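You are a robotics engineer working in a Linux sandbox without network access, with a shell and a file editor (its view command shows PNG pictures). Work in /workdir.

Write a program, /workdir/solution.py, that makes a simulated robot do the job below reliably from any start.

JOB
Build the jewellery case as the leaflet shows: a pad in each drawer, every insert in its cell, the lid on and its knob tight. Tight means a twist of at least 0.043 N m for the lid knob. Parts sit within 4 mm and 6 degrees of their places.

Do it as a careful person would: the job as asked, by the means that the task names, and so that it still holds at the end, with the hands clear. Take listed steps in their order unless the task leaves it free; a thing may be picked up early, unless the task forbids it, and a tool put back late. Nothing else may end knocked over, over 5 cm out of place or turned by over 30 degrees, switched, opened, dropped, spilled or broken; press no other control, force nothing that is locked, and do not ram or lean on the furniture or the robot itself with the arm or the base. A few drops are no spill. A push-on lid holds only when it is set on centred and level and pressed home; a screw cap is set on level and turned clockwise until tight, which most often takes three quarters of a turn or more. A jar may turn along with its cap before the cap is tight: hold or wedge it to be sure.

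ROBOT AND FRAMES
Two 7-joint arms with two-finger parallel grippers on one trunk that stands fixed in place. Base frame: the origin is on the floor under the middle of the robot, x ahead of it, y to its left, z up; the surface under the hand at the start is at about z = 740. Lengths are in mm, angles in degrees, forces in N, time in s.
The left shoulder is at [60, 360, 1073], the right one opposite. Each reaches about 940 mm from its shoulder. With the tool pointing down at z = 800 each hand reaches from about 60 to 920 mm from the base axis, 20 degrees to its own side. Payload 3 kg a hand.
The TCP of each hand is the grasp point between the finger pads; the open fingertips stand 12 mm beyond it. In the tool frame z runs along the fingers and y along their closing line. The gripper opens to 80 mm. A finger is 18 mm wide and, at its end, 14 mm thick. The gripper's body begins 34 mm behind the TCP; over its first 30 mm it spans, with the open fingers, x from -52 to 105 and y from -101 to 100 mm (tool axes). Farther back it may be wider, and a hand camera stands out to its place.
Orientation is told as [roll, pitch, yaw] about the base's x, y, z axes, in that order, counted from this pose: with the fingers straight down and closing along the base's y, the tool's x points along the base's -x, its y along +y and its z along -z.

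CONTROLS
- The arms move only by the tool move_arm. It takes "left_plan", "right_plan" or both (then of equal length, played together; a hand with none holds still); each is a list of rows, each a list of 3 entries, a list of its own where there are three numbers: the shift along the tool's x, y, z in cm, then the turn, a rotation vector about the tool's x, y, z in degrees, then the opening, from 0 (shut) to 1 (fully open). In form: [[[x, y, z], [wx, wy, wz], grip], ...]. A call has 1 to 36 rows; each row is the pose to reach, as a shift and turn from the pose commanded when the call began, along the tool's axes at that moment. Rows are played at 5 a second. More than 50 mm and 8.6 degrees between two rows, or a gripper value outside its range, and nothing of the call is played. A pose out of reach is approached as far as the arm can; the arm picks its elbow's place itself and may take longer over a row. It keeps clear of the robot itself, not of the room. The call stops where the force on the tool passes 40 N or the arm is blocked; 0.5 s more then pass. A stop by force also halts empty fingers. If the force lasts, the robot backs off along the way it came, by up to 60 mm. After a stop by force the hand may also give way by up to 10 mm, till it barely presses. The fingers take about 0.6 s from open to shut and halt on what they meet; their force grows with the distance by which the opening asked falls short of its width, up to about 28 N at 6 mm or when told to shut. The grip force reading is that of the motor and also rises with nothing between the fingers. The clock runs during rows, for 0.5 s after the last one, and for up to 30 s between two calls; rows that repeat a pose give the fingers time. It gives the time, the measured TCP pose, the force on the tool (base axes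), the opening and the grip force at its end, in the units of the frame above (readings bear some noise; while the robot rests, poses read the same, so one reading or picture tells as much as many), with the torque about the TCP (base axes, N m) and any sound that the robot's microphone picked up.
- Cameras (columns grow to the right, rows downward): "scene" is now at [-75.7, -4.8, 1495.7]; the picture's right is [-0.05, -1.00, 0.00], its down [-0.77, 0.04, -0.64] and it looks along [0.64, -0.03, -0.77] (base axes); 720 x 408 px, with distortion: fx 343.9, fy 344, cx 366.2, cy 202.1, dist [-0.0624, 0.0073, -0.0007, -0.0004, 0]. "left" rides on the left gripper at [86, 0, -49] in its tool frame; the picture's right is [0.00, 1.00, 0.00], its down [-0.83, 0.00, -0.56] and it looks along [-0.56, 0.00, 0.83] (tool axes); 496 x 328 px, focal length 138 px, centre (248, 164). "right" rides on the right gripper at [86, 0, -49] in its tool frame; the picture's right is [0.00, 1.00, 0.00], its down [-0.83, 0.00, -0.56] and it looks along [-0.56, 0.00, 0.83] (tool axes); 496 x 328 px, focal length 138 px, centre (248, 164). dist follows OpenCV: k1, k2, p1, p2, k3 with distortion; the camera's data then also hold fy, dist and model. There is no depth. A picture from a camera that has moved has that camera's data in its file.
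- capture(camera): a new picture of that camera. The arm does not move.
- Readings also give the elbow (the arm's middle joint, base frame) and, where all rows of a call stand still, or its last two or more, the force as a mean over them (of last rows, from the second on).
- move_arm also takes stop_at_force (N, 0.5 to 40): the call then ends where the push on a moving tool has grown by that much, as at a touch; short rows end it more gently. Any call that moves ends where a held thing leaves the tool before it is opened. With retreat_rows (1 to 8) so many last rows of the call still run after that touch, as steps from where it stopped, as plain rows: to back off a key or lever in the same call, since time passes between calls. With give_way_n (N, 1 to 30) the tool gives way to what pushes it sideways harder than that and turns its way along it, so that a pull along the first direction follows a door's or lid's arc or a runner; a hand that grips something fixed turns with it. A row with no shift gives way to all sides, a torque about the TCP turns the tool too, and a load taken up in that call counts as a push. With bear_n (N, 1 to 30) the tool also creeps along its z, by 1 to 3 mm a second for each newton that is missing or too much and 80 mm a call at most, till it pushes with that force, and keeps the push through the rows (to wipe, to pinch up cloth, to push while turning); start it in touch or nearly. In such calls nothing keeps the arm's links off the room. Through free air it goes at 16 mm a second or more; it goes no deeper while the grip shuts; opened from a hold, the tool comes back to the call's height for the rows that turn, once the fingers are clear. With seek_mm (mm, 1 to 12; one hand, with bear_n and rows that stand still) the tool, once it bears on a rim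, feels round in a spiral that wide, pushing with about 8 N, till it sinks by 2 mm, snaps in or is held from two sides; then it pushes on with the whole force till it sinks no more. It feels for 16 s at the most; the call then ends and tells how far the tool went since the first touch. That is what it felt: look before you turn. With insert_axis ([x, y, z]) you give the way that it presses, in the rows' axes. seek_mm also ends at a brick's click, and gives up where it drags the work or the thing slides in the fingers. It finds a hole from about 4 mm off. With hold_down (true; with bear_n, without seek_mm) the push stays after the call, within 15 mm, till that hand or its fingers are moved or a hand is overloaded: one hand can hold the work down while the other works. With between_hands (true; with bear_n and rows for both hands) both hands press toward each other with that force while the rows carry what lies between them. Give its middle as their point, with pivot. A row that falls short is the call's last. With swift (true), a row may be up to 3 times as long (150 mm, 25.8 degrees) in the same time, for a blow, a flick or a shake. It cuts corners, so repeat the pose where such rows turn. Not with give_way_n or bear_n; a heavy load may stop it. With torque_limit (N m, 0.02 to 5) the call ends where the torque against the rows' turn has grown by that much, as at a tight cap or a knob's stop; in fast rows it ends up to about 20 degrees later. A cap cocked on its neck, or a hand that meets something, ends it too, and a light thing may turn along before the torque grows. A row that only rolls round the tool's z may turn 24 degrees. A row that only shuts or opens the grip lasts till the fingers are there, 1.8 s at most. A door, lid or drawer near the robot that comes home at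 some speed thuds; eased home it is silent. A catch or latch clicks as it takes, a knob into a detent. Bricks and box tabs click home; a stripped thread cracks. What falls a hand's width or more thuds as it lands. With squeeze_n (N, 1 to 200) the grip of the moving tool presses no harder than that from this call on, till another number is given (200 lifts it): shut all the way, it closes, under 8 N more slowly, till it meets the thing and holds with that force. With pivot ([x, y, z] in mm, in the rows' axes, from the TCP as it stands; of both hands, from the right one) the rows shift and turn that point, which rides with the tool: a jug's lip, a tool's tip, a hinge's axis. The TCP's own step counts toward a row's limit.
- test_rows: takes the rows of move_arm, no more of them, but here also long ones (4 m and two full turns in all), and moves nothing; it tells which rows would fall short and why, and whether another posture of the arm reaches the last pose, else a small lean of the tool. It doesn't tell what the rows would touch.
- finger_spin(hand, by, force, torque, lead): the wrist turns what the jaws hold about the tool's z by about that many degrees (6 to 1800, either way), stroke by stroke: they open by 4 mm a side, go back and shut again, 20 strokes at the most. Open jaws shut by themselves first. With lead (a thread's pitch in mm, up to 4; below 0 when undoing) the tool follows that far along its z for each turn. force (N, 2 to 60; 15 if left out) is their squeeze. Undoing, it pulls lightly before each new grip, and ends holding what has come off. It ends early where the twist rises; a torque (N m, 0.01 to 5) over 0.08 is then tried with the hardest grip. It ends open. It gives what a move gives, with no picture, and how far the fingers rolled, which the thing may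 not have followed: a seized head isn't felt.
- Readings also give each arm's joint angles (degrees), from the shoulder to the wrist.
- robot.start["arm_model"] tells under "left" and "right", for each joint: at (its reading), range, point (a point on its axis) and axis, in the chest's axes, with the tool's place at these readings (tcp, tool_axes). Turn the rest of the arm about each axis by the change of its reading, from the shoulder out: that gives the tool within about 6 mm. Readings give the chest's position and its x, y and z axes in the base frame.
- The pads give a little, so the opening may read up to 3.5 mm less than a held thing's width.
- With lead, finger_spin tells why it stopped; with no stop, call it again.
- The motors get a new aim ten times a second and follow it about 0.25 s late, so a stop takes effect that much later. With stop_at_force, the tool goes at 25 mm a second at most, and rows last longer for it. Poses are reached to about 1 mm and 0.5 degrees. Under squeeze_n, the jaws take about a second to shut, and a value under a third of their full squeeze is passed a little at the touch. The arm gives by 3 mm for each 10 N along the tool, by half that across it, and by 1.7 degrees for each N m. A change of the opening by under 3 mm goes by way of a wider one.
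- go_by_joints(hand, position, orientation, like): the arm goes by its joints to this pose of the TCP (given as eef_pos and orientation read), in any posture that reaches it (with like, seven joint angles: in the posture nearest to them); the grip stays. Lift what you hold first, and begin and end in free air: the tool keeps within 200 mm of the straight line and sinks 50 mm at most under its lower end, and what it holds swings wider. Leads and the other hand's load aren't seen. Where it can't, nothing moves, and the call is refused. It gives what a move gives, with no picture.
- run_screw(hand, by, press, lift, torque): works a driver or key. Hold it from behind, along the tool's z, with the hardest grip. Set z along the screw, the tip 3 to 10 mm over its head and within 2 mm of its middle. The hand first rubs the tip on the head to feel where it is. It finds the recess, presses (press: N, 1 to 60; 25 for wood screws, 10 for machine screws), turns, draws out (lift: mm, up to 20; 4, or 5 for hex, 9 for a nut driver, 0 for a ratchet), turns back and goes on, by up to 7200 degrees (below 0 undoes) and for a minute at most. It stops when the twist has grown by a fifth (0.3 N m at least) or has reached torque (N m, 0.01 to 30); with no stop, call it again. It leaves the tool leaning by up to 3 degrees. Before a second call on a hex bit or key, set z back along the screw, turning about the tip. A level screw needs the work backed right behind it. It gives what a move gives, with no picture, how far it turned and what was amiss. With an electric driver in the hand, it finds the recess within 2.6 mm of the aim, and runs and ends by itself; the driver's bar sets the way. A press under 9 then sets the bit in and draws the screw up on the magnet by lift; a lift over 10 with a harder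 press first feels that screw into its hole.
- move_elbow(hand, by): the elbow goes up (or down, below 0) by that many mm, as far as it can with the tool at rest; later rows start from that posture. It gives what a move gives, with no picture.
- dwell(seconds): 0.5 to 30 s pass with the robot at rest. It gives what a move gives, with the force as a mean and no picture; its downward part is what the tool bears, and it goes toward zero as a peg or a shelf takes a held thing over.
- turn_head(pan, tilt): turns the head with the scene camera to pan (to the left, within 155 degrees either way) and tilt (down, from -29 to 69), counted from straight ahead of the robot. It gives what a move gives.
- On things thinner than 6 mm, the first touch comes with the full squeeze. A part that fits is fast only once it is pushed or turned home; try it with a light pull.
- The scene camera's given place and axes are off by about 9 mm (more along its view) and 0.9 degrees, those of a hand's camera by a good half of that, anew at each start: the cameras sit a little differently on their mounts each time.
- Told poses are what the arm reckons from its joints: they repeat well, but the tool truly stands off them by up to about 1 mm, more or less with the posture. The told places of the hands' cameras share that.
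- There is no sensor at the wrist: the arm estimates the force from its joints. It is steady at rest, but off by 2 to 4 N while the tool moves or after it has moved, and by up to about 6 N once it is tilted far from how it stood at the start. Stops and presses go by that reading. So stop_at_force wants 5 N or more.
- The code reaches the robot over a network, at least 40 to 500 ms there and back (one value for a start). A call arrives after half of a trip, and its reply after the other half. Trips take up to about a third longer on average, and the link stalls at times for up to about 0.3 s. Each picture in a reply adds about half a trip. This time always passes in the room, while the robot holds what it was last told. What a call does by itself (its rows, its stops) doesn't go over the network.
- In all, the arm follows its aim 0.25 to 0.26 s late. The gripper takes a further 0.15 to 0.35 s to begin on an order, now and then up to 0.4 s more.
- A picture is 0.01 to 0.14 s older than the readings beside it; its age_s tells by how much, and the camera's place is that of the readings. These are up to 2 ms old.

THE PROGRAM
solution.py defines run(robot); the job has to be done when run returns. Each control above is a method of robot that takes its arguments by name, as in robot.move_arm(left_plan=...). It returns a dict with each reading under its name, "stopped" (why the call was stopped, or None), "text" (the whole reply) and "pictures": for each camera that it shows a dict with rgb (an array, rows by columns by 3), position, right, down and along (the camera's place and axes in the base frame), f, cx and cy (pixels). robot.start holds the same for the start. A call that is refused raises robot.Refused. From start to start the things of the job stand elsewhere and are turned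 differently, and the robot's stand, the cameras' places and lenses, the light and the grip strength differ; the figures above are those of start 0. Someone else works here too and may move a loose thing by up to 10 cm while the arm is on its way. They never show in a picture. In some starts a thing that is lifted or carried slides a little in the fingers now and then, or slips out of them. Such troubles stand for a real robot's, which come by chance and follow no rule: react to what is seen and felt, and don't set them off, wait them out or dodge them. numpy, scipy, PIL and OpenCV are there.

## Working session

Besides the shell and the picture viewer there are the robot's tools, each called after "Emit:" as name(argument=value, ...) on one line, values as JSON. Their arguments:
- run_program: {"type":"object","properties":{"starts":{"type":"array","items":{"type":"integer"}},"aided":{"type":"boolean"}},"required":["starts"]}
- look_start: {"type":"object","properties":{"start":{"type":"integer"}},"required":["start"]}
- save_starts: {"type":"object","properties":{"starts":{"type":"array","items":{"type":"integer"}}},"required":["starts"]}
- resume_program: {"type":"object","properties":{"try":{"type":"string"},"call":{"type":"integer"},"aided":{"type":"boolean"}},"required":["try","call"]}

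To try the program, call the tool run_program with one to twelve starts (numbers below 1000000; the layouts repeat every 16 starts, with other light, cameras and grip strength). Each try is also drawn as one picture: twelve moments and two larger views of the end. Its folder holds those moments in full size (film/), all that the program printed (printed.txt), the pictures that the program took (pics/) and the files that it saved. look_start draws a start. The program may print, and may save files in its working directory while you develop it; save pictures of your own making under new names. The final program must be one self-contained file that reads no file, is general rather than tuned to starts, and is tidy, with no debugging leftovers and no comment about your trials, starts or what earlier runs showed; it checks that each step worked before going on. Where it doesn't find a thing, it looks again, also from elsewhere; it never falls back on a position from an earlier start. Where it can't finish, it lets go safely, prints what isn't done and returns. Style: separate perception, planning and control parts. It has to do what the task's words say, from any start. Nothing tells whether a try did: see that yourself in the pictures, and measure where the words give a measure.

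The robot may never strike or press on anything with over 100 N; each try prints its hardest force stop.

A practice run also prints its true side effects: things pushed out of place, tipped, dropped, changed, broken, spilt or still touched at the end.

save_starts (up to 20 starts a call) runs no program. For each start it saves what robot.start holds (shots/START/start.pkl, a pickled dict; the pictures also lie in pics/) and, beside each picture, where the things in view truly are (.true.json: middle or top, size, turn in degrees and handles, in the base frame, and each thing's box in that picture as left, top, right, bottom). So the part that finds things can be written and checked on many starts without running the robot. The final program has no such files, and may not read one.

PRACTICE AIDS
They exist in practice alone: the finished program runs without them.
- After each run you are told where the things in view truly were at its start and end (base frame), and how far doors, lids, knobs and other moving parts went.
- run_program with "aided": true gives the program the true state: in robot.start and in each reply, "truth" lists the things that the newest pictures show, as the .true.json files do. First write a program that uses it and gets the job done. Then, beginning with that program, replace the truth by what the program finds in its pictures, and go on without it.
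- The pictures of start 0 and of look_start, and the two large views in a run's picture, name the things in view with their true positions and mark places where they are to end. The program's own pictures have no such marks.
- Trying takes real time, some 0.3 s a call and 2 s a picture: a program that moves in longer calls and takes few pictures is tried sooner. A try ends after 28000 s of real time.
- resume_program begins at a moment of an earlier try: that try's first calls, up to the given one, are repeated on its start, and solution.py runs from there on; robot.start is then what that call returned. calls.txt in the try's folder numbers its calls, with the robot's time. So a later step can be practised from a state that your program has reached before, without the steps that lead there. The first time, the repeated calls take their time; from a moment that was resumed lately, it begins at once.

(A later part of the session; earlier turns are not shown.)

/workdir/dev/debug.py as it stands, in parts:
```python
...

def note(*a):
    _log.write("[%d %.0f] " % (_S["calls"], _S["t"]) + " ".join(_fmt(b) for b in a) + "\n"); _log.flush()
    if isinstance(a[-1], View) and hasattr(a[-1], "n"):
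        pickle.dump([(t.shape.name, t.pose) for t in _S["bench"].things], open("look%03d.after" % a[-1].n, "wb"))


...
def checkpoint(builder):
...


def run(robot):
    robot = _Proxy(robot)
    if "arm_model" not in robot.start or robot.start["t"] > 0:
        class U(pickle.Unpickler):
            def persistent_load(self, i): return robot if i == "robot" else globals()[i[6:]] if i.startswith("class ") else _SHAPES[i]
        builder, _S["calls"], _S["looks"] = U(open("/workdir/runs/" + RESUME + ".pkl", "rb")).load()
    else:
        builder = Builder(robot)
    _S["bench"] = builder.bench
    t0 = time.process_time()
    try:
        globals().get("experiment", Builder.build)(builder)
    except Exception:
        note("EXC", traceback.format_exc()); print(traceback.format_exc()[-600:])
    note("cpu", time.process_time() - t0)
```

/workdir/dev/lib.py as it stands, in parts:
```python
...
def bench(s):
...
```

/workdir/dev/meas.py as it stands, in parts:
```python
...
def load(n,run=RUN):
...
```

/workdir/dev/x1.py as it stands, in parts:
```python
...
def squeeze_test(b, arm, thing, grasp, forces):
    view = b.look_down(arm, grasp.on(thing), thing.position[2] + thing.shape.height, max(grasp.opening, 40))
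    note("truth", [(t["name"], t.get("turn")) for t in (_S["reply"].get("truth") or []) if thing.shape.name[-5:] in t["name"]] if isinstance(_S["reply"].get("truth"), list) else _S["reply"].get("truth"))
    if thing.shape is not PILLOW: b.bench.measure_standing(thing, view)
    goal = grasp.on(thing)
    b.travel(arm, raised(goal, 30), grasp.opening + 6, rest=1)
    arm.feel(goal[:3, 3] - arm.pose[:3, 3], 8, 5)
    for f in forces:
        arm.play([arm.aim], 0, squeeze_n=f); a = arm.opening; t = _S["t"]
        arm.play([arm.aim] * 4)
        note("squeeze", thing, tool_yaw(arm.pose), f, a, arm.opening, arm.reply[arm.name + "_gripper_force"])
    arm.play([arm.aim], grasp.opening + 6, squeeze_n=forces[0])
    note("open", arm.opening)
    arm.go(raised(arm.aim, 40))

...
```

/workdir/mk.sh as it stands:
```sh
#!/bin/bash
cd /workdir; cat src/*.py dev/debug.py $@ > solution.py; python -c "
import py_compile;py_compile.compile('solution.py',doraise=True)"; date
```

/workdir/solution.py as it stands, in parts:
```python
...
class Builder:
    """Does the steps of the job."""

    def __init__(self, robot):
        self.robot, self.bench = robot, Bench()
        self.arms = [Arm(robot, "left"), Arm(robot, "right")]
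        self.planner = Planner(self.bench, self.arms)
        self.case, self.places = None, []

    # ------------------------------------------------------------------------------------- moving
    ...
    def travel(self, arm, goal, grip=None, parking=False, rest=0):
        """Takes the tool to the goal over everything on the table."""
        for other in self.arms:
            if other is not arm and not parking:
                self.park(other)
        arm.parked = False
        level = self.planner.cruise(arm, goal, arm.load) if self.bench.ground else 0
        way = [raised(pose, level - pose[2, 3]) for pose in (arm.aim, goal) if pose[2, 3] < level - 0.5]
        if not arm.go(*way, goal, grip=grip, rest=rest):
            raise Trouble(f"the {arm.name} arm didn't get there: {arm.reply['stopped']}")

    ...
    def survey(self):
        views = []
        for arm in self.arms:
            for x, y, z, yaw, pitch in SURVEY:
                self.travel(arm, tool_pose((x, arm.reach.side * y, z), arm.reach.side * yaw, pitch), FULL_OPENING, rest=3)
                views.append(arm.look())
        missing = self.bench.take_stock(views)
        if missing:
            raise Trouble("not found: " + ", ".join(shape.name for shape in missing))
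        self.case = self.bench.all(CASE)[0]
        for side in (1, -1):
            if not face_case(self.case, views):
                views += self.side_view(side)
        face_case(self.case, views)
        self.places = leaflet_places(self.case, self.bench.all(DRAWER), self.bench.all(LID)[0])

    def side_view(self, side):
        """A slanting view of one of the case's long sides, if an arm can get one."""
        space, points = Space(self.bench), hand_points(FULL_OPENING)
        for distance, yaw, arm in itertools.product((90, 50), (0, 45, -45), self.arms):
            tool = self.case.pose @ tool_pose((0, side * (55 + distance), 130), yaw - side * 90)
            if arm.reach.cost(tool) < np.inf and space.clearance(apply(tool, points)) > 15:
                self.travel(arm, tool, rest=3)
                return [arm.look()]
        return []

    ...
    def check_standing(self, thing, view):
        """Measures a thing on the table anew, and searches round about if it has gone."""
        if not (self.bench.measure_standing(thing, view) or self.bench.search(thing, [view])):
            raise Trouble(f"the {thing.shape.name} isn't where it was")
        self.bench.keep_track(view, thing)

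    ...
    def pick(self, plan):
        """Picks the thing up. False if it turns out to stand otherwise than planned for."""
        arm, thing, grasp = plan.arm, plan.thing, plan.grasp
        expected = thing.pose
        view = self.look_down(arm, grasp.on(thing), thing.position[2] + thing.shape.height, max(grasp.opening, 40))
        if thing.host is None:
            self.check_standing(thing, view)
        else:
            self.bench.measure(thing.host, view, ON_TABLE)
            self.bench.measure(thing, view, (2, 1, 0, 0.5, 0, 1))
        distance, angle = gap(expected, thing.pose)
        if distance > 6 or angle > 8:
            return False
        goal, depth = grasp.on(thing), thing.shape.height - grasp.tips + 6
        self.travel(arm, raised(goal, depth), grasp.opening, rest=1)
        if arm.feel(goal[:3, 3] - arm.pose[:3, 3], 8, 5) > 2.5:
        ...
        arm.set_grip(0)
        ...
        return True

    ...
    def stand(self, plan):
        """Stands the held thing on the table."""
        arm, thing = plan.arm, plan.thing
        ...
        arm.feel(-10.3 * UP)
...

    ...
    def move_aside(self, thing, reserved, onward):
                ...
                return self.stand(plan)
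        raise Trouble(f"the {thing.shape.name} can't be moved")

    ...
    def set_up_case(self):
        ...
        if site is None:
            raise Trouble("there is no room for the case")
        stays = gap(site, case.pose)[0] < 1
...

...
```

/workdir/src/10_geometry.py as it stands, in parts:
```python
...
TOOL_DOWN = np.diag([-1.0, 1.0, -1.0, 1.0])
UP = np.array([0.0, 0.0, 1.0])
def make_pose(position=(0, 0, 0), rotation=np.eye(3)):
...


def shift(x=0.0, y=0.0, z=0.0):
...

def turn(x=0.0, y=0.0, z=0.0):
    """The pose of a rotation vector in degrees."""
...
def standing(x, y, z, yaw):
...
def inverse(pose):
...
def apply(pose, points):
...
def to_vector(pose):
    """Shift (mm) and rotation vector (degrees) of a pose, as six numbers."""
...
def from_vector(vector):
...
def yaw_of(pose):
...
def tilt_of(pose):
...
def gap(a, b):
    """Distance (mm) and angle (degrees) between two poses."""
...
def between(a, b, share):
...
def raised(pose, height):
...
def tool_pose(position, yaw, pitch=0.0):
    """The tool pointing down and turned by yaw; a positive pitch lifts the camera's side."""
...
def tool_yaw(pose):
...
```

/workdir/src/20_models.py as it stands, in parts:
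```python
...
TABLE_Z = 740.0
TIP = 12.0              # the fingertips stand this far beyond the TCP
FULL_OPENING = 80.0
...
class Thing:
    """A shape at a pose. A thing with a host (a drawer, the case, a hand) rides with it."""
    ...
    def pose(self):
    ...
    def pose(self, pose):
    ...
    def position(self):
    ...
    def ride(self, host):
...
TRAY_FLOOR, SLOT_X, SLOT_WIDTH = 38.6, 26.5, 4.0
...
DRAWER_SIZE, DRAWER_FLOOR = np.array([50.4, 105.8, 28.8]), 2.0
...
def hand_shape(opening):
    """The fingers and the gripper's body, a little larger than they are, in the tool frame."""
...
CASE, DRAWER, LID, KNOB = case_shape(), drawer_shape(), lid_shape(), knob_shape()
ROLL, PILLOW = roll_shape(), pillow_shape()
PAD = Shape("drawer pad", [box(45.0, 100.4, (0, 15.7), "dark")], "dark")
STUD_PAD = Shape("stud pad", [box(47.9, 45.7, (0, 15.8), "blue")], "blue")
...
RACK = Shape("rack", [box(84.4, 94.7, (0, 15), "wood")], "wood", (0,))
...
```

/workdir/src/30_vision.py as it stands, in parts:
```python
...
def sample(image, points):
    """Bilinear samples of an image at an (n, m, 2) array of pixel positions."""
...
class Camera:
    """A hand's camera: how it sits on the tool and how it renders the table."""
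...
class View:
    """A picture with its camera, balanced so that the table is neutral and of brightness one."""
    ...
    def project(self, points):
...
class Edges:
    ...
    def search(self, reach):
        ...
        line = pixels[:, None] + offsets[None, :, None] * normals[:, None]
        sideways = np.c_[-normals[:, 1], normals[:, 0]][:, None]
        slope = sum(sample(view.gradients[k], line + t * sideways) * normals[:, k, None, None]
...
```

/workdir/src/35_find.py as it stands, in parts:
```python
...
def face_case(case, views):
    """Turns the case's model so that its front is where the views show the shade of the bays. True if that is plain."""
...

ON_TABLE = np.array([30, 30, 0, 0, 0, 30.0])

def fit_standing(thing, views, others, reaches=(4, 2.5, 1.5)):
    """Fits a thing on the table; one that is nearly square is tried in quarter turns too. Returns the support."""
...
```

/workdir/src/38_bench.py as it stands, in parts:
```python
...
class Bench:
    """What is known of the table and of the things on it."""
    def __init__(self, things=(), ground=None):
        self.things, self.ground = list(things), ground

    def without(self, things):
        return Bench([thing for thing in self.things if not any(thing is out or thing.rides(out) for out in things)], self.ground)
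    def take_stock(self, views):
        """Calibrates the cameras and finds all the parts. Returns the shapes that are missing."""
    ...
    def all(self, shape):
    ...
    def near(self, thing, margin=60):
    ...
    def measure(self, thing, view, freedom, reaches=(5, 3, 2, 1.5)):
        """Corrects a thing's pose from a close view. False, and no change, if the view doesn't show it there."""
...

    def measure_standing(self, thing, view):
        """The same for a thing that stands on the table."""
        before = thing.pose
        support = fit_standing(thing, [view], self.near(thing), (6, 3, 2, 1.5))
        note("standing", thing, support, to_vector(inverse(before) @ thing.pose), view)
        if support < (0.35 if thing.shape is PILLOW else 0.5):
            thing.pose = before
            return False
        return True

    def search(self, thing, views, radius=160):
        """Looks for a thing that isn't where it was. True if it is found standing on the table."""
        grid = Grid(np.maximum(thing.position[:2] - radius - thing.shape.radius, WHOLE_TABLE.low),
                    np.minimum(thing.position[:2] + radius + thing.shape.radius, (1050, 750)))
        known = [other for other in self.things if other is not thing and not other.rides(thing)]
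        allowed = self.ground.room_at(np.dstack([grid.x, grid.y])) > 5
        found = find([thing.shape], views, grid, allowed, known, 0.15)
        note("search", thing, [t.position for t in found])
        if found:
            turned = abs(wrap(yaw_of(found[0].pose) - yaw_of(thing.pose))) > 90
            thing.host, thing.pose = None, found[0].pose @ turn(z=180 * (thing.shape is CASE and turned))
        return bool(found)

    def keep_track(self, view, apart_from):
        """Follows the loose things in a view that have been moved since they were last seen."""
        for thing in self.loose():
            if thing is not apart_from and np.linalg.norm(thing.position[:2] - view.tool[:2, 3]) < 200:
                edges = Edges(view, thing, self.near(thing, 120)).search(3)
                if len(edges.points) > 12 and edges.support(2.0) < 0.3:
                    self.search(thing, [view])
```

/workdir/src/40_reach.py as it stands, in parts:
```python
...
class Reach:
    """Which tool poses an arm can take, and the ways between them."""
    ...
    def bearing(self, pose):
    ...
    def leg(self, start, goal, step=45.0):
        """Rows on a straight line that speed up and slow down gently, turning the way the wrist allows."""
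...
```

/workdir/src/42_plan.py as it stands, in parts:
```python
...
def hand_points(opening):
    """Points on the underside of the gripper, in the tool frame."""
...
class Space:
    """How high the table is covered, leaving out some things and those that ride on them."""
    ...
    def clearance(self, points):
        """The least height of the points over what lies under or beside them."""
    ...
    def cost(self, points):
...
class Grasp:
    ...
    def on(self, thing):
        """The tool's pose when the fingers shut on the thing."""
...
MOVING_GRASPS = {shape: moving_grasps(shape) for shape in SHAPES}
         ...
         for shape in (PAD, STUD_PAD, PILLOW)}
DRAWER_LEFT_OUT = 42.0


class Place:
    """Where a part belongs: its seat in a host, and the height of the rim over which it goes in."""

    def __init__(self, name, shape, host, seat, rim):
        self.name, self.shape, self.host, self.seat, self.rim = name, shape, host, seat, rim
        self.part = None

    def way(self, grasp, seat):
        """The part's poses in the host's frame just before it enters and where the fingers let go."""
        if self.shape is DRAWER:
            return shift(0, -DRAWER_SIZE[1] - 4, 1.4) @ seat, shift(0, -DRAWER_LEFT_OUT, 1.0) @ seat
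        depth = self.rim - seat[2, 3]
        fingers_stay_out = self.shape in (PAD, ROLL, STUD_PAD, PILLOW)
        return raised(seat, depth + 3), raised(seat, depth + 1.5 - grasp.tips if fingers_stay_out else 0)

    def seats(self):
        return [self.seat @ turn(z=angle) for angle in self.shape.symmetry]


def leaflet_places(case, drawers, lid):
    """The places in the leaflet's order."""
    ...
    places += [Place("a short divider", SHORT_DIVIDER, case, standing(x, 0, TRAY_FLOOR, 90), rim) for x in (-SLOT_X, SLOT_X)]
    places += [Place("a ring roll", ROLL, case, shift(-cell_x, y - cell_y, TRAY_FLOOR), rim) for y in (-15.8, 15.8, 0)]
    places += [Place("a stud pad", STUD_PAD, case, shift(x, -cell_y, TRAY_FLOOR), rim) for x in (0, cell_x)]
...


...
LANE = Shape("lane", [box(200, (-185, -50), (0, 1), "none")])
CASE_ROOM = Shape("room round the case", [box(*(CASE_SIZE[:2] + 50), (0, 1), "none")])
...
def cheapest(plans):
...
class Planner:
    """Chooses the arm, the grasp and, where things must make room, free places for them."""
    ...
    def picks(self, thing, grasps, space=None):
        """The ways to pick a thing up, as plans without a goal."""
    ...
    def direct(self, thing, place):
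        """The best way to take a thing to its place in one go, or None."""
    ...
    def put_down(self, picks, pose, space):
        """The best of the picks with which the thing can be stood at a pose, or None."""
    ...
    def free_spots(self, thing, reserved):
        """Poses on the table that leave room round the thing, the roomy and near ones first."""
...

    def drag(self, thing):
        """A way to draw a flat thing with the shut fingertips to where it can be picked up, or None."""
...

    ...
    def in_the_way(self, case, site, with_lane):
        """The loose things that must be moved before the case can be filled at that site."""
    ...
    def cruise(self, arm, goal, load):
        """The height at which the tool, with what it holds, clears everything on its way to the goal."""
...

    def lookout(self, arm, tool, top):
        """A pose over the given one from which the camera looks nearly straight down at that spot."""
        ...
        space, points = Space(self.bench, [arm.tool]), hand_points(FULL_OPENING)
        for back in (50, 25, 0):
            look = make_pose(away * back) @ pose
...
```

```bash
cd /workdir && python - <<'E'
s=open('src/35_find.py').read()
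s=s.replace('''ON_TABLE = np.array(''','''def centre_pillow(pillow, view):
    """Centres a pillow's model between its shaded shoulders. Returns how much longer it looks along x than y."""
    across, along = np.arange(19, 27.6, 0.25), np.arange(-13, 13.1)
    strip, shoulders = np.dstack(np.broadcast_arrays(across[:, None], along[None], 21.0)), []
    for quarter in (0, 90, 180, 270):
        light = np.log(sample(view.image.mean(axis=2), view.project(apply(pillow.pose @ turn(z=quarter), strip))) + 0.05)
        slope = ndimage.gaussian_filter1d(light, 2.5, axis=0, order=1, mode="nearest")
        shoulders.append(across[np.median(slope, axis=1).argmin()])
    right, back, left, front = shoulders
    pillow.pose = pillow.pose @ shift((right - left) / 2, (back - front) / 2)
    return right + left - back - front


ON_TABLE = np.array(''')
open('src/35_find.py','w').write(s)

s=open('src/38_bench.py').read()
s=s.replace('''        self.things, self.ground = list(things), ground
''','''        self.things, self.ground = list(things), ground
        self.lengthwise = collections.Counter()     # for each pillow, the evidence that its x is the longer side
''')
a=s.index('    def measure_standing'); b=s.index('    def search')
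s=s[:a]+'''    def measure_standing(self, thing, view):
        """The same for a thing that stands on the table."""
        before = thing.pose
        support = fit_standing(thing, [view], self.near(thing), (6, 3, 2, 1.5))
        note("standing", thing, support, to_vector(inverse(before) @ thing.pose), view)
        if support < (0.35 if thing.shape is PILLOW else 0.5):
            thing.pose = before
            return False
        if thing.shape is PILLOW:
            thing.pose = thing.pose @ turn(z=90 * round((yaw_of(before) - yaw_of(thing.pose)) / 90))
            self.lengthwise[thing] += centre_pillow(thing, view)
            note("lengthwise", self.lengthwise[thing])
            if self.lengthwise[thing] < 0:
                thing.pose, self.lengthwise[thing] = thing.pose @ turn(z=90), -self.lengthwise[thing]
        return True

    def measure_held(self, thing, view):
        """The same for a thing in the fingers, which may have slid or swung between them."""
        seat = thing.seat

        def freedom(*spread):
            """From the tool's axes to the thing's."""
            return (np.reshape(spread, (2, 3)) @ np.abs(seat[:3, :3]).round()).ravel()

        if not self.measure(thing, view, freedom(8, 1, 8, 1, 12, 10 if thing.shape is LID else 1), (8, 5, 3, 2, 1.5)):
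            return False
        sunk, swung = (thing.seat - seat)[2, 3], tilt_of(inverse(seat) @ thing.seat)
        if abs(sunk) < 1.8 and swung < 1.8 and thing.shape is not LID:
            slid, thing.seat = thing.seat, seat
            if not self.measure(thing, view, freedom(2, 1, 0.03, 0.02, 0.02, 1), (4, 2.5, 1.5)):
                thing.seat = slid
        return True

'''+s[b:]
s=s.replace('''            thing.host, thing.pose = None, found[0].pose @ turn(z=180 * (thing.shape is CASE and turned))
''','''            thing.host, thing.pose = None, found[0].pose @ turn(z=180 * (thing.shape is CASE and turned))
            self.lengthwise[thing] = 0
''')
open('src/38_bench.py','w').write(s)

s=open('src/42_plan.py').read()
a=s.index('    def way(self'); b=s.index('    def seats')
s=s[:a]+'''    def way(self, grasp, seat):
        """The part's poses in the host's frame: just before it enters, once it is in, and where the fingers let go."""
        if self.shape is DRAWER:
            return [shift(0, -out, lift) @ seat for out, lift in ((DRAWER_SIZE[1] + 4, 1.4), (DRAWER_SIZE[1] - 14, 1.4), (DRAWER_LEFT_OUT, 1))]
        depth = self.rim - seat[2, 3]
        release = raised(seat, depth + 1.2 - grasp.tips if self.shape in DROPPED_IN else 0)
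        return [shift(y=self.off_wall) @ pose for pose in (raised(seat, depth + 3), release)] + [release]

'''+s[b:]
s=s.replace('''    """Where a part belongs: its seat in a host, and the height of the rim over which it goes in."""

    def __init__(self, name, shape, host, seat, rim):
        self.name, self.shape, self.host, self.seat, self.rim = name, shape, host, seat, rim
''','''    """Where a part belongs: its seat in a host, and the height of the rim over which it goes in.

    A part whose seat is close to a wall goes in that far off it along y."""

    def __init__(self, name, shape, host, seat, rim, off_wall=0.0):
        self.name, self.shape, self.host, self.seat, self.rim, self.off_wall = name, shape, host, seat, rim, off_wall
''')
s=s.replace('''DRAWER_LEFT_OUT = 42.0
''','''DRAWER_LEFT_OUT = 42.0
DROPPED_IN = (PAD, ROLL, STUD_PAD, PILLOW)      # these leave no room for the fingers, which stay over the rim
SQUEEZE = {DRAWER: 9, PILLOW: 6}                # in N; other parts bear the whole grip
''')
s=s.replace('''shift(-cell_x, y - cell_y, TRAY_FLOOR), rim) for y in (-15.8, 15.8, 0)]''','''shift(-cell_x, 16 * side - cell_y, TRAY_FLOOR), rim, -2 * side)
               for side in (-1, 1, 0)]''')
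s=s.replace('''    def lookout(self, arm, tool, top):''','''    def lookout(self, arm, tool, top, backs=(50, 25, 0)):''').replace("for back in (50, 25, 0):","for back in backs:")
open('src/42_plan.py','w').write(s)
E
cat > src/50_arm.py <<'E'

# ========================================================================================= control


class Trouble(Exception):
    """A step didn't work."""


class Dropped(Trouble):
    """What an arm held has left its fingers."""


class Arm:
    """One arm with its gripper and its camera."""

    def __init__(self, robot, name):
        self.robot, self.name = robot, name
        self.reach = Reach(robot.start, name)
        self.tool = Thing(hand_shape(FULL_OPENING), np.eye(4))
        self.read(robot.start)
        self.aim, self.grip = self.pose, min(self.opening, FULL_OPENING)
        self.camera = Camera(robot.start["pictures"][name], self.pose)
        self.load, self.held_opening, self.parked = None, 0.0, False

    def read(self, reply):
        angles = Rotation.from_euler("xyz", reply[self.name + "_orientation"], degrees=True)
        self.pose = self.tool.pose = make_pose(reply[self.name + "_eef_pos"], angles.as_matrix()) @ TOOL_DOWN
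        self.opening = reply[self.name + "_opening"]
        self.force = np.array(reply[self.name + "_wrist_force"], float)
        self.reply = reply

    def send(self, poses, **options):
        """One call with a row for each pose. True if the last one was reached without a stop."""
        steps = [to_vector(inverse(self.aim) @ pose) for pose in poses]
        rows = [[(step[:3] / 10).tolist(), step[3:].tolist(), self.grip / FULL_OPENING] for step in steps]
        self.read(self.robot.move_arm(**{self.name + "_plan": rows}, **options))
        distance, angle = gap(poses[-1], self.pose)
        reached = not self.reply["stopped"] and distance < 6 and angle < 3
        self.aim = poses[-1] if reached and "bear_n" not in options else self.pose
        return reached

    def play(self, poses, grip=None, **options):
        """Plays rows through the poses. True if the last one was reached without a stop."""
        self.grip = self.grip if grip is None else float(np.clip(grip, 0, FULL_OPENING))
        reached = True
        while poses and reached:
            count = next((k + 1 for k, pose in enumerate(poses[:36]) if gap(self.aim, pose)[1] > 130), 36)
            reached, poses = self.send(poses[:count], **options), poses[count:]
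        if self.load is not None:
            if "left the tool" in (self.reply["stopped"] or ""):
                self.send([self.aim] * 5)
            if self.opening < self.held_opening / 2:
                raise Dropped(f"the {self.load.shape.name} slipped out of the fingers")
        return reached

    def go(self, *goals, grip=None, step=45.0, rest=0, **options):
        """Straight legs through the goals, with so many still rows at the end."""
        poses = [self.aim]
        for goal in goals:
            poses += self.reach.leg(poses[-1], goal, step)
        return self.play(poses[1:] + [poses[-1]] * rest, grip, **options)

    def arrive(self, goal, run_up, points, tries=5):
        """Comes to the goal by way of the run-up, and again with a corrected aim while the joints'
        friction leaves the points (in the tool frame) off to the side."""
        aim, direction = goal, run_up / np.linalg.norm(run_up)
        for _ in range(tries):
            if not self.go(make_pose(run_up) @ aim, aim, step=10, rest=3):
                return False
            error = apply(self.pose, points) - apply(goal, points)
            note("arrive", np.abs(error).max(axis=0))
            if np.abs(error - np.outer(error @ direction, direction)).max() < 0.35:
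                break
            aim = aim @ between(np.eye(4), inverse(self.pose) @ goal, 0.8)
        return True

    def feel(self, move, force=7.0, step=3.0):
        """Shifts the tool, stopping at a touch. Returns by how much it fell short."""
        start, length = self.aim, np.linalg.norm(move)
        before, count = self.pose[:3, 3], int(np.ceil(length / step))
        self.play([make_pose(move * k / count) @ start for k in range(1, count + 1)], stop_at_force=force)
        note("feel", move, self.pose[:3, 3] - before, self.force, bool(self.reply["stopped"]))
        return length - (self.pose[:3, 3] - before) @ move / length

    def press(self, force, **options):
        """Bears straight down with that force."""
        down = self.aim[:3, :3].T @ -UP
        self.play([self.aim] * 8, bear_n=force, insert_axis=down.tolist(), **options)
        note("press", force, options, self.pose[:3, 3], self.force, _told(self.reply))

    def set_grip(self, opening, squeeze=200):
        self.play([self.aim], opening, squeeze_n=squeeze)

    def look(self):
        picture = self.robot.capture(camera=self.name)["pictures"][self.name]
        return View(picture, self.camera, self.pose, self.opening)
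E
cat > src/60_build.py <<'E'


SURVEY = [(600, 200, 960, 70, -10), (620, 130, 1020, 0, 15), (620, 400, 1020, 0, 15), (600, 250, 960, -90, 0), (600, 230, 960, -180, 10)]
STRAIGHT_DOWN = (80, 50, 25, 0)


class Builder:
    """Does the steps of the job."""

    def __init__(self, robot):
        self.robot, self.bench = robot, Bench()
        self.arms = [Arm(robot, "left"), Arm(robot, "right")]
        self.planner = Planner(self.bench, self.arms)
        self.case, self.places = None, []

    # ------------------------------------------------------------------------------------- moving

    def park(self, arm):
        if not arm.parked:
            spot = shift(400, arm.reach.side * 540, 1050)
            yaw = tool_yaw(arm.aim) - arm.reach.bearing(arm.aim) + arm.reach.bearing(spot)
            self.travel(arm, tool_pose(spot[:3, 3], yaw), parking=True)
            arm.parked = True

    def travel(self, arm, goal, grip=None, parking=False, rest=0):
        """Takes the tool to the goal over everything on the table."""
        for other in self.arms:
            if other is not arm and not parking:
                self.park(other)
        arm.parked = False
        for _ in range(3):
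            level = self.planner.cruise(arm, goal, arm.load) if self.bench.ground else 0
            way = [raised(pose, level - pose[2, 3]) for pose in (arm.aim, goal) if pose[2, 3] < level - 0.5]
            if arm.go(*way, goal, grip=grip, rest=rest):
                return
            note("travel failed", gap(goal, arm.pose), arm.reply["stopped"])
        raise Trouble(f"the {arm.name} arm didn't get there")

    # ------------------------------------------------------------------------------------ looking

    def survey(self):
        views = []
        for arm in self.arms:
            for x, y, z, yaw, pitch in SURVEY:
                self.travel(arm, tool_pose((x, arm.reach.side * y, z), arm.reach.side * yaw, pitch), FULL_OPENING, rest=3)
                views.append(arm.look())
        missing = self.bench.take_stock(views)
        if missing:
            raise Trouble("not found: " + ", ".join(shape.name for shape in missing))
        self.case = self.bench.all(CASE)[0]
        for side in (1, -1):
            if not face_case(self.case, views):
                views += self.side_view(side)
        face_case(self.case, views)
        self.places = leaflet_places(self.case, self.bench.all(DRAWER), self.bench.all(LID)[0])

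    def side_view(self, side):
        """A slanting view of one of the case's long sides, if an arm can get one."""
        space, points = Space(self.bench), hand_points(FULL_OPENING)
        for distance, yaw, arm in itertools.product((90, 50), (0, 45, -45), self.arms):
            tool = self.case.pose @ tool_pose((0, side * (55 + distance), 130), yaw - side * 90)
            if arm.reach.cost(tool) < np.inf and space.clearance(apply(tool, points)) > 15:
                self.travel(arm, tool, rest=3)
                return [arm.look()]
        return []

    def look_down(self, arm, tool, top, grip=None, backs=(50, 25, 0)):
        self.travel(arm, self.planner.lookout(arm, tool, top, backs), grip, rest=3)
        return arm.look()

    def locate(self, arm, thing, view):
        """Measures a thing on the table anew, and searches round about if it has gone."""
        if not self.bench.measure_standing(thing, view):
            views = [view]
            while not self.bench.search(thing, views):
                if len(views) == 3:
                    raise Trouble(f"the {thing.shape.name} is nowhere to be seen")
                views.append(self.look_down(arm, arm.aim, TABLE_Z + 80 + 50 * len(views), backs=(0,)))
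            return False
        self.bench.keep_track(view, thing)
        return True

    # ------------------------------------------------------------------------------------ handling

    def pick(self, plan):
        """Picks the thing up. False if it turns out to stand otherwise than planned for."""
        arm, thing, grasp = plan.arm, plan.thing, plan.grasp
        expected, top = thing.pose, thing.position[2] + thing.shape.height
        view = self.look_down(arm, grasp.on(thing), top, max(grasp.opening, 40), STRAIGHT_DOWN[thing.shape is not PILLOW:])
        if thing.host is not None:
            self.bench.measure(thing.host, view, ON_TABLE)
            self.bench.measure(thing, view, (2, 1, 0, 0.5, 0, 1))
        elif not self.locate(arm, thing, view):
            return False
        distance, angle = gap(expected, thing.pose)
        if distance > 6 or angle > 8 or thing.shape is PILLOW and self.bench.lengthwise[thing] < 1.2:
            return False
        goal = grasp.on(thing)
        above = raised(goal, thing.shape.height - grasp.tips + 6)
        self.travel(arm, above, grasp.opening, rest=1)
        if arm.feel(goal[:3, 3] - arm.pose[:3, 3], 8, 5) < 2.5:
            arm.set_grip(0, SQUEEZE.get(thing.shape, 200))
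            if thing.shape is PILLOW:
                arm.play([arm.aim] * 6)
            note("grip", thing, arm.opening, grasp.width, arm.reply[arm.name + "_gripper_force"])
            least = grasp.width / 2 if thing.shape is PILLOW else max(grasp.width - 4, 0.4)
            if least < arm.opening < grasp.width + 2:
                offset = to_vector(inverse(goal) @ arm.pose) * (1, 0, 1, 0, 1, 0)
                thing.host, thing.seat = arm.tool, inverse(grasp.pose @ from_vector(offset))
                arm.load, arm.held_opening = thing, arm.opening
                return True
            arm.set_grip(max(grasp.opening, arm.opening + 5))
        note("pick failed")
        arm.go(above)
        return False

    def let_go(self, arm, host, width):
        thing, arm.load = arm.load, None
        thing.ride(host)
        arm.set_grip(width + 7)

    def stand(self, plan):
        """Stands the held thing on the table."""
        arm, thing = plan.arm, plan.thing
        goal = plan.goal @ inverse(thing.seat)
        self.travel(arm, raised(goal, 10))
        arm.feel(-10.3 * UP)
        self.let_go(arm, None, plan.grasp.width + 2)
        thing.pose = plan.goal
        arm.go(raised(arm.aim, thing.shape.height - plan.grasp.tips + 12))

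    def set_down(self, plan):
        """Stands the held thing on a free spot near by."""
        plan = self.planner.set_down(plan, self.reserved())
        if plan is None:
            raise Trouble("there is no room to set a part down")
        self.stand(plan)

    def drag(self, plan):
        arm, thing = plan.arm, plan.thing
        start = thing.pose
        self.locate(arm, thing, self.look_down(arm, plan.grasp.on(thing), TABLE_Z + thing.shape.height, 0))
        if gap(start, thing.pose)[0] > 6:
            return
        self.travel(arm, raised(plan.grasp.on(thing), 6))
        arm.feel(-9 * UP, 5, 2)
        move = make_pose(plan.goal[:3, 3] - thing.position)
        arm.play(arm.reach.leg(arm.aim, move @ arm.aim, 8), bear_n=5)
        note("drag", arm.pose[:3, 3], arm.force, arm.reply["stopped"])
        thing.pose = move @ thing.pose
        arm.go(raised(arm.aim, 15))

    def move_aside(self, thing, reserved, onward):
        for _ in range(6):
            plan = self.planner.move_aside(thing, reserved, onward)
            note("aside", thing, plan and (plan.cost, plan.arm.name, plan.goal[:2, 3]))
            if plan is None:
                plan = self.planner.drag(thing)
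                if plan is None:
                    break
                self.drag(plan)
            elif self.pick(plan):
                return self.stand(plan)
        raise Trouble(f"the {thing.shape.name} can't be moved")

    # ------------------------------------------------------------------------------------ fitting

    def sight(self, plan, place):
        """Looks at the place from above with the part in the hand. False if the plan doesn't hold any more."""
        arm, host = plan.arm, place.host
        base, before = host.host or host, host.pose
        tool = host.pose @ place.way(plan.grasp, plan.goal)[0] @ plan.grasp.pose
        view = self.look_down(arm, tool, host.position[2] + place.rim, backs=STRAIGHT_DOWN[place.shape is not ROLL:])
        if base is not host:
            self.bench.measure(host, view, (10, 10, 0.3, 0, 0, 10))
        elif not self.locate(arm, host, view) or gap(before, host.pose)[0] > 10:
            return False
        if place.shape is ROLL:
            for other in self.places:
                if other.part is not None and other.shape is ROLL:
                    self.bench.measure(other.part, view, (1, 3, 0, 0, 0, 2), (4, 2.5, 1.5))
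        return place.shape is PILLOW or self.bench.measure_held(plan.thing, view)

    def line_up(self, plan, place):
        """Holds the part just outside its place, corrected by a look at both from close by."""
        arm, thing, host = plan.arm, plan.thing, place.host
        entry, inside, _ = place.way(plan.grasp, plan.goal)
        move = (host.pose @ inside - host.pose @ entry)[:3, 3]
        run_up = -12 * move / np.linalg.norm(move)
        self.travel(arm, make_pose(run_up) @ host.pose @ entry @ inverse(thing.seat))
        arm.go(host.pose @ entry @ inverse(thing.seat), step=10, rest=3)
        view = arm.look()
        self.bench.measure(host, view, (1, 1, 0.03, 0, 0, 0.5), (4, 2.5, 1.5))
        if place.shape is not PILLOW:
            self.bench.measure_held(thing, view)
        arm.arrive(host.pose @ entry @ inverse(thing.seat), run_up, apply(thing.seat, thing.shape.vertices))

    def lower_in(self, plan, place):
        """Lowers the part into its place, feeling round if it meets the rim. True if it got in."""
        arm, thing, host = plan.arm, plan.thing, place.host
        _, inside, release = (host.pose @ pose for pose in place.way(plan.grasp, plan.goal))

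        def short():
            return thing.position[2] - inside[2, 3]

        arm.feel(-(short() + (0 if place.shape in DROPPED_IN else 3)) * UP, 7, 2.5)
        if short() > 2 and place.shape is not ROLL:
            arm.press(8, seek_mm=2.5)
        note("short", short())
        if short() > 2:
            return False
        if place.off_wall:
            start, move = arm.pose, (release - inside)[:3, 3]
            for _ in range(2):
                rest = move * (1 - (arm.pose - start)[:3, 3] @ move / (move @ move))
                arm.go(make_pose(rest) @ arm.aim, rest=2)
                note("sideways", move, (arm.pose - start)[:3, 3])
        return True

    def press_down(self, arm, thing, rim):
        """Presses on a part with the shut fingertips. Returns by how much it stands too high."""
        top = thing.position[2] + thing.shape.height
        arm.go(raised(arm.aim, rim + thing.shape.height + 4 + TIP - arm.aim[2, 3]))
        arm.set_grip(0)
        goal = make_pose(thing.position, arm.aim[:3, :3])
        goal[1::-1, 3] = goal[1::-1, 3]
        for _ in range(2):
            arm.feel((top + TIP - 3 - arm.pose[2, 3]) * UP, 7, 3)
            excess = arm.pose[2, 3] - TIP - top
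            if excess < 1.5:
                break
        note("excess", thing, excess)
        arm.go(raised(arm.aim, rim + 20 + TIP - arm.aim[2, 3]))
        return excess

    def fit_insert(self, plan, place):
        arm, thing = plan.arm, plan.thing
        if not self.lower_in(plan, place):
            return False
        note("look", arm.look())
        self.let_go(arm, place.host, plan.grasp.width)
        thing.seat = plan.goal
        if place.shape in DROPPED_IN:
            self.press_down(arm, thing, place.host.position[2] + place.rim)
        return True

    def fit_drawer(self, plan, place):
        arm, drawer, case = plan.arm, plan.thing, place.host
        entry, inside, release = (case.pose @ pose for pose in place.way(plan.grasp, plan.goal))
        arm.feel((inside - entry)[:3, 3], 8, 4)
        self.bench.measure(case, arm.look(), ON_TABLE, (12, 8, 4, 2.5, 1.5))
        self.bench.measure_held(drawer, arm.look())
        depth = (inverse(case.pose) @ drawer.pose)[1, 3] - place.way(plan.grasp, plan.goal)[0][1, 3]
        note("depth", depth)
        if depth < 10:
            arm.go(make_pose((entry - inside)[:3, 3] * 1.5) @ arm.aim, step=10)
            return False
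        arm.feel((release - inside)[:3, 3], 8, 5)
        self.let_go(arm, case, plan.grasp.width)
        drawer.seat = plan.goal
        self.push_home(arm, drawer)
        return True

    def push_home(self, arm, drawer):
        front = drawer.pose @ tool_pose((0, -DRAWER_SIZE[1] / 2 - 10.6, 22 + TIP + 1), 90, -8)
        back = drawer.pose[:3, 1] * -(DRAWER_LEFT_OUT + 20)
        arm.go(raised(arm.aim, 20))
        arm.go(raised(make_pose(back) @ front, 20), grip=0, rest=3)
        arm.go(make_pose(back) @ front)
        arm.feel(-back * (1 + 2 / np.linalg.norm(back)), 8, 5)
        arm.go(make_pose(back / 8) @ arm.aim)

    def fit_lid(self, plan, place):
        arm, lid = plan.arm, plan.thing
        self.lower_in(plan, place)
        for force in (10, 15, 20):
            arm.press(force)
            note("lid", (inverse(place.host.pose) @ lid.pose)[:3, 3])
        self.let_go(arm, place.host, plan.grasp.width)
        return True

    def fit_knob(self, plan, place):
        arm, knob = plan.arm, plan.thing
        arm.feel(-12 * UP, 6, 1.5)
        note("knob", (inverse(place.host.pose) @ knob.pose)[:3, 3], arm.look())
        for _ in range(3):
            arm.read(self.robot.finger_spin(hand=arm.name, by=720, force=15, torque=0.06, lead=0.8))
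            note("spin", (inverse(place.host.pose) @ knob.pose)[:3, 3], _told(arm.reply))
            arm.aim, arm.grip = arm.pose, arm.opening
            if "twist" in arm.reply["text"]:
                break
        self.let_go(arm, place.host, plan.grasp.width)
        return True

    def put_in(self, plan, place):
        """Takes the held part to its place. False if it had to be set down instead."""
        arm, thing = plan.arm, plan.thing
        fit = {DRAWER: self.fit_drawer, LID: self.fit_lid, KNOB: self.fit_knob}.get(place.shape, self.fit_insert)
        for _ in range(1 if place.shape is ROLL else 3):
            if not self.sight(plan, place):
                break
            self.line_up(plan, place)
            if fit(plan, place):
                arm.go(raised(arm.aim, 30))
                view = self.look_down(arm, arm.aim, place.host.position[2] + place.rim, 60, STRAIGHT_DOWN)
                self.bench.measure(place.host, view, (30, 30, 0.3, 0, 0, 30))
                seat = thing.seat
                self.bench.measure(thing, view, (3, 3, 3, 3, 3, 3), (4, 2.5, 1.5))
                thing.seat = seat
                place.part = thing
                return
        self.set_down(plan)

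    # ------------------------------------------------------------------------------------- the job

    def open_places(self):
        return [place for place in self.places if place.part is None]

    def needs_lane(self):
        return any(place.shape is DRAWER for place in self.open_places())

    def reserved(self, site=None):
        """The room that must stay free round the case."""
        site = self.case.pose if site is None else site
        return [Thing(CASE_ROOM, site)] + [Thing(LANE, site)] * self.needs_lane()

    def set_up_case(self):
        case, places = self.case, self.open_places()
        site = self.planner.site(case, places, self.needs_lane())
        if site is None:
            raise Trouble("there is no room for the case")
        stays = gap(site, case.pose)[0] < 1
        for thing in self.planner.in_the_way(case, site, self.needs_lane()):
            def onward():
                start, case.pose = case.pose, site
                place = next(place for place in places if place.shape is thing.shape)
                plan = self.planner.direct(thing, place)
                case.pose = start
                return plan
            self.move_aside(thing, self.reserved(site), onward)
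        while not stays:
            plan = self.planner.put_down(self.planner.picks(case, MOVING_GRASPS[CASE]), site, Space(self.bench, [case]))
            if self.pick(plan):
                return self.stand(plan)

    def fill(self, place):
        spare = [thing for thing in self.bench.all(place.shape) if thing.host is None or thing.host.shape is RACK]
        plan = cheapest(filter(None, (self.planner.direct(thing, place) for thing in spare)))
        note("fill", place.name, plan and (plan.cost, plan.arm.name, plan.thing.position))
        if plan is None:
            self.move_aside(spare[0], self.reserved(), lambda: self.planner.direct(spare[0], place))
        elif self.pick(plan):
            self.put_in(plan, place)

    def find_dropped(self):
        for arm in self.arms:
            if arm.load is not None:
                thing, arm.load = arm.load, None
                thing.ride(None)
                note("DROPPED", thing, thing.position)
                thing.pose = standing(*thing.position[:2], TABLE_Z, yaw_of(thing.pose))
                self.locate(arm, thing, self.look_down(arm, arm.aim, TABLE_Z + 70, 60))

    def build(self):
        if self.case is None:
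            self.survey()
            checkpoint(self)
        sited, tries = any(place.part for place in self.places), collections.Counter()
        while self.open_places():
            place = self.open_places()[0]
            tries[place] += 1
            if tries[place] > 10:
                raise Trouble(f"{place.name} doesn't go in")
            try:
                if not sited:
                    self.set_up_case()
                    sited = True
                else:
                    self.fill(place)
            except Dropped:
                self.find_dropped()
            checkpoint(self)
        for arm in self.arms:
            self.park(arm)


def run(robot):
    Builder(robot).build()
E
python - <<'E'
s=open('/workdir/src/60_build.py').read()
s=s.replace('''        goal = make_pose(thing.position, arm.aim[:3, :3])
        goal[1::-1, 3] = goal[1::-1, 3]
''','')
open('/workdir/src/60_build.py','w').write(s)
s=open('/workdir/src/42_plan.py').read()
s=s.replace('''    def drag(self, thing):''','''    def set_down(self, held, reserved):
        """A way to stand the thing of a plan, which is in the hand, on a free spot, or None."""
        space = Space(self.bench, [held.thing])
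        for _, x, y, yaw in self.free_spots(held.thing, reserved):
            plan = self.put_down([held._replace(cost=0)], standing(x, y, TABLE_Z, yaw), space)
            if plan and plan.cost < 0.5:
                return plan
        return None

    def drag(self, thing):''')
open('/workdir/src/42_plan.py','w').write(s)
s=open('/workdir/dev/debug.py').read()
s=s.replace('''def note(*a):''','''def _told(reply):
    return [l[:230] for l in reply["text"].split("\\n") if l and not l.startswith(("left_", "right_", "chest", "head", "t:"))]


def note(*a):''')
s=s.replace('''note("EXC", traceback.format_exc()); print(traceback.format_exc()[-600:])''','''note("EXC", traceback.format_exc()[-900:]); print(traceback.format_exc()[-150:])''')
open('/workdir/dev/debug.py','w').write(s)
E
./mk.sh
```

```text
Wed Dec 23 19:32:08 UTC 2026
```

Emit:
run_program(starts=[6,2,9])

```text
start 6: the program ran to its end; ended at 359 s after 196 calls; force stops 0; side effects: jc drawer1 is still touched; picture: runs/011_start6/film.png
truly, at the start (base frame, mm): jewellery case middle [446.0, -12.0, 774.0], turned 106.0 degrees; small drawer middle [431.0, 162.0, 755.0], turned -113.0 degrees; drawer pad middle [711.0, 87.0, 748.0], turned -172.0 degrees; small drawer middle [488.0, 281.0, 755.0], turned -129.0 degrees; drawer pad middle [606.0, -8.0, 748.0], turned -26.0 degrees; small drawer middle [364.0, 307.0, 755.0], turned -179.0 degrees; drawer pad middle [617.0, 228.0, 748.0], turned 35.0 degrees; long divider middle [477.0, 461.0, 759.0], turned 4.0 degrees; short divider middle [479.0, 429.0, 759.0], turned 4.0 degrees; short divider middle [482.0, 397.0, 759.0], turned 4.0 degrees; ring roll middle [393.0, -412.0, 748.0], turned 84.0 degrees; ring roll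 middle [639.0, -435.0, 748.0], turned -37.0 degrees; ring roll middle [342.0, -295.0, 748.0], turned -150.0 degrees; watch pillow middle [464.0, -214.0, 753.0], turned -133.0 degrees; stud pad middle [704.0, -14.0, 748.0], turned 80.0 degrees; watch pillow middle [377.0, -211.0, 753.0], turned 128.0 degrees
truly, at the end (base frame, mm): jewellery case middle [304.0, -32.0, 774.0], turned 86.0 degrees; small drawer middle [427.0, 43.0, 969.0], turned 109.0 degrees; drawer pad middle [422.0, 41.0, 964.0], turned 109.0 degrees; small drawer middle [407.0, -91.0, 757.0], turned 108.0 degrees; drawer pad middle [401.0, -93.0, 752.0], turned 108.0 degrees; small drawer middle [370.0, -35.0, 758.0], turned 88.0 degrees; drawer pad middle [365.0, -35.0, 754.0], turned -92.0 degrees; long divider middle [477.0, 461.0, 759.0], turned 4.0 degrees; short divider middle [479.0, 429.0, 759.0], turned 4.0 degrees; short divider middle [482.0, 397.0, 759.0], turned 4.0 degrees; ring roll middle [393.0, -412.0, 748.0], turned 84.0 degrees; ring roll middle [639.0, -435.0, 748.0], turned -37.0 degrees; ring roll middle [342.0, -295.0, 748.0], turned -150.0 degrees; watch pillow middle [464.0, -214.0, 753.0], turned -133.0 degrees; stud pad middle [704.0, -14.0, 748.0], turned 80.0 degrees; watch pillow middle [377.0, -211.0, 753.0], turned 128.0 degrees
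ution.py", line 1464, in locate
    raise Trouble(f"the {thing.shape.name} is nowhere to be seen")
<run_path>.Trouble: the case is nowhere to be seen

start 2: the program ran to its end; ended at 111 s after 48 calls; force stops 0; side effects: none; picture: runs/011_start2/film.png
truly, at the start (base frame, mm): jewellery case middle [752.0, 15.0, 774.0], turned 171.0 degrees; small drawer middle [496.0, 66.0, 755.0], turned 115.0 degrees; drawer pad middle [630.0, 166.0, 748.0], turned -90.0 degrees; small drawer middle [501.0, 194.0, 755.0], turned -88.0 degrees; drawer pad middle [575.0, -124.0, 748.0], turned 152.0 degrees; small drawer middle [539.0, 297.0, 755.0], turned -97.0 degrees; drawer pad middle [802.0, 175.0, 748.0], turned 140.0 degrees; long divider middle [667.0, 429.0, 759.0], turned -3.0 degrees; short divider middle [665.0, 397.0, 759.0], turned -3.0 degrees; short divider middle [663.0, 365.0, 759.0], turned -3.0 degrees; ring roll middle [449.0, -491.0, 748.0], turned -78.0 degrees; ring roll middle [767.0, -393.0, 748.0], turned -104.0 degrees; ring roll middle [441.0, -195.0, 748.0], turned 121.0 degrees; watch pillow middle [607.0, -427.0, 753.0], turned 170.0 degrees; stud pad middle [451.0, -35.0, 748.0], turned 33.0 degrees; watch pillow middle [547.0, -255.0, 753.0], turned -99.0 degrees
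truly, at the end (base frame, mm): jewellery case middle [752.0, 15.0, 774.0], turned 171.0 degrees; small drawer middle [749.0, 278.0, 755.0], turned 120.0 degrees; drawer pad middle [490.0, 395.0, 748.0], turned -90.0 degrees; small drawer middle [501.0, 194.0, 755.0], turned -88.0 degrees; drawer pad middle [575.0, -124.0, 748.0], turned 152.0 degrees; small drawer middle [539.0, 297.0, 755.0], turned -97.0 degrees; drawer pad middle [802.0, 175.0, 748.0], turned 140.0 degrees; long divider middle [667.0, 429.0, 759.0], turned -3.0 degrees; short divider middle [665.0, 397.0, 759.0], turned -3.0 degrees; short divider middle [663.0, 365.0, 759.0], turned -3.0 degrees; ring roll middle [449.0, -491.0, 748.0], turned -78.0 degrees; ring roll middle [767.0, -393.0, 748.0], turned -104.0 degrees; ring roll middle [441.0, -195.0, 748.0], turned 121.0 degrees; watch pillow middle [607.0, -427.0, 753.0], turned 170.0 degrees; stud pad middle [451.0, -35.0, 748.0], turned 33.0 degrees; watch pillow middle [547.0, -255.0, 753.0], turned -99.0 degrees
ution.py", line 1464, in locate
    raise Trouble(f"the {thing.shape.name} is nowhere to be seen")
<run_path>.Trouble: the case is nowhere to be seen

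start 9: the program ran to its end; ended at 300 s after 161 calls; force stops 0; side effects: jc drawer1 is still touched; picture: runs/011_start9/film.png
truly, at the start (base frame, mm): jewellery case middle [729.0, -62.0, 774.0], turned -82.0 degrees; small drawer middle [564.0, -113.0, 755.0], turned 90.0 degrees; drawer pad middle [773.0, 89.0, 748.0], turned -87.0 degrees; small drawer middle [531.0, 102.0, 755.0], turned -139.0 degrees; drawer pad middle [745.0, 200.0, 748.0], turned 141.0 degrees; small drawer middle [482.0, 234.0, 755.0], turned -80.0 degrees; drawer pad middle [744.0, 311.0, 748.0], turned -82.0 degrees; long divider middle [496.0, 413.0, 759.0], turned 6.0 degrees; short divider middle [499.0, 381.0, 759.0], turned 6.0 degrees; short divider middle [502.0, 349.0, 759.0], turned 6.0 degrees; ring roll middle [488.0, -358.0, 748.0], turned -91.0 degrees; ring roll middle [687.0, -512.0, 748.0], turned -44.0 degrees; ring roll middle [646.0, -406.0, 748.0], turned -60.0 degrees; watch pillow middle [463.0, -9.0, 753.0], turned 169.0 degrees; stud pad middle [640.0, -202.0, 748.0], turned -109.0 degrees; watch pillow middle [608.0, -288.0, 753.0], turned -36.0 degrees
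truly, at the end (base frame, mm): jewellery case middle [499.0, 58.0, 774.0], turned 179.0 degrees; small drawer middle [554.0, 186.0, 969.0], turned 179.0 degrees; drawer pad middle [554.0, 180.0, 964.0], turned -1.0 degrees; small drawer middle [500.0, 125.0, 758.0], turned 180.0 degrees; drawer pad middle [500.0, 119.0, 754.0], turned 180.0 degrees; small drawer middle [676.0, 409.0, 755.0], turned 90.0 degrees; drawer pad middle [671.0, 409.0, 750.0], turned 90.0 degrees; long divider middle [496.0, 413.0, 759.0], turned 6.0 degrees; short divider middle [499.0, 381.0, 759.0], turned 6.0 degrees; short divider middle [502.0, 349.0, 759.0], turned 6.0 degrees; ring roll middle [488.0, -358.0, 748.0], turned -91.0 degrees; ring roll middle [687.0, -512.0, 748.0], turned -44.0 degrees; ring roll middle [646.0, -406.0, 748.0], turned -60.0 degrees; watch pillow middle [466.0, -20.0, 753.0], turned 179.0 degrees; stud pad middle [640.0, -202.0, 748.0], turned -109.0 degrees; watch pillow middle [608.0, -288.0, 753.0], turned -36.0 degrees
ution.py", line 1464, in locate
    raise Trouble(f"the {thing.shape.name} is nowhere to be seen")
<run_path>.Trouble: the case is nowhere to be seen
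```

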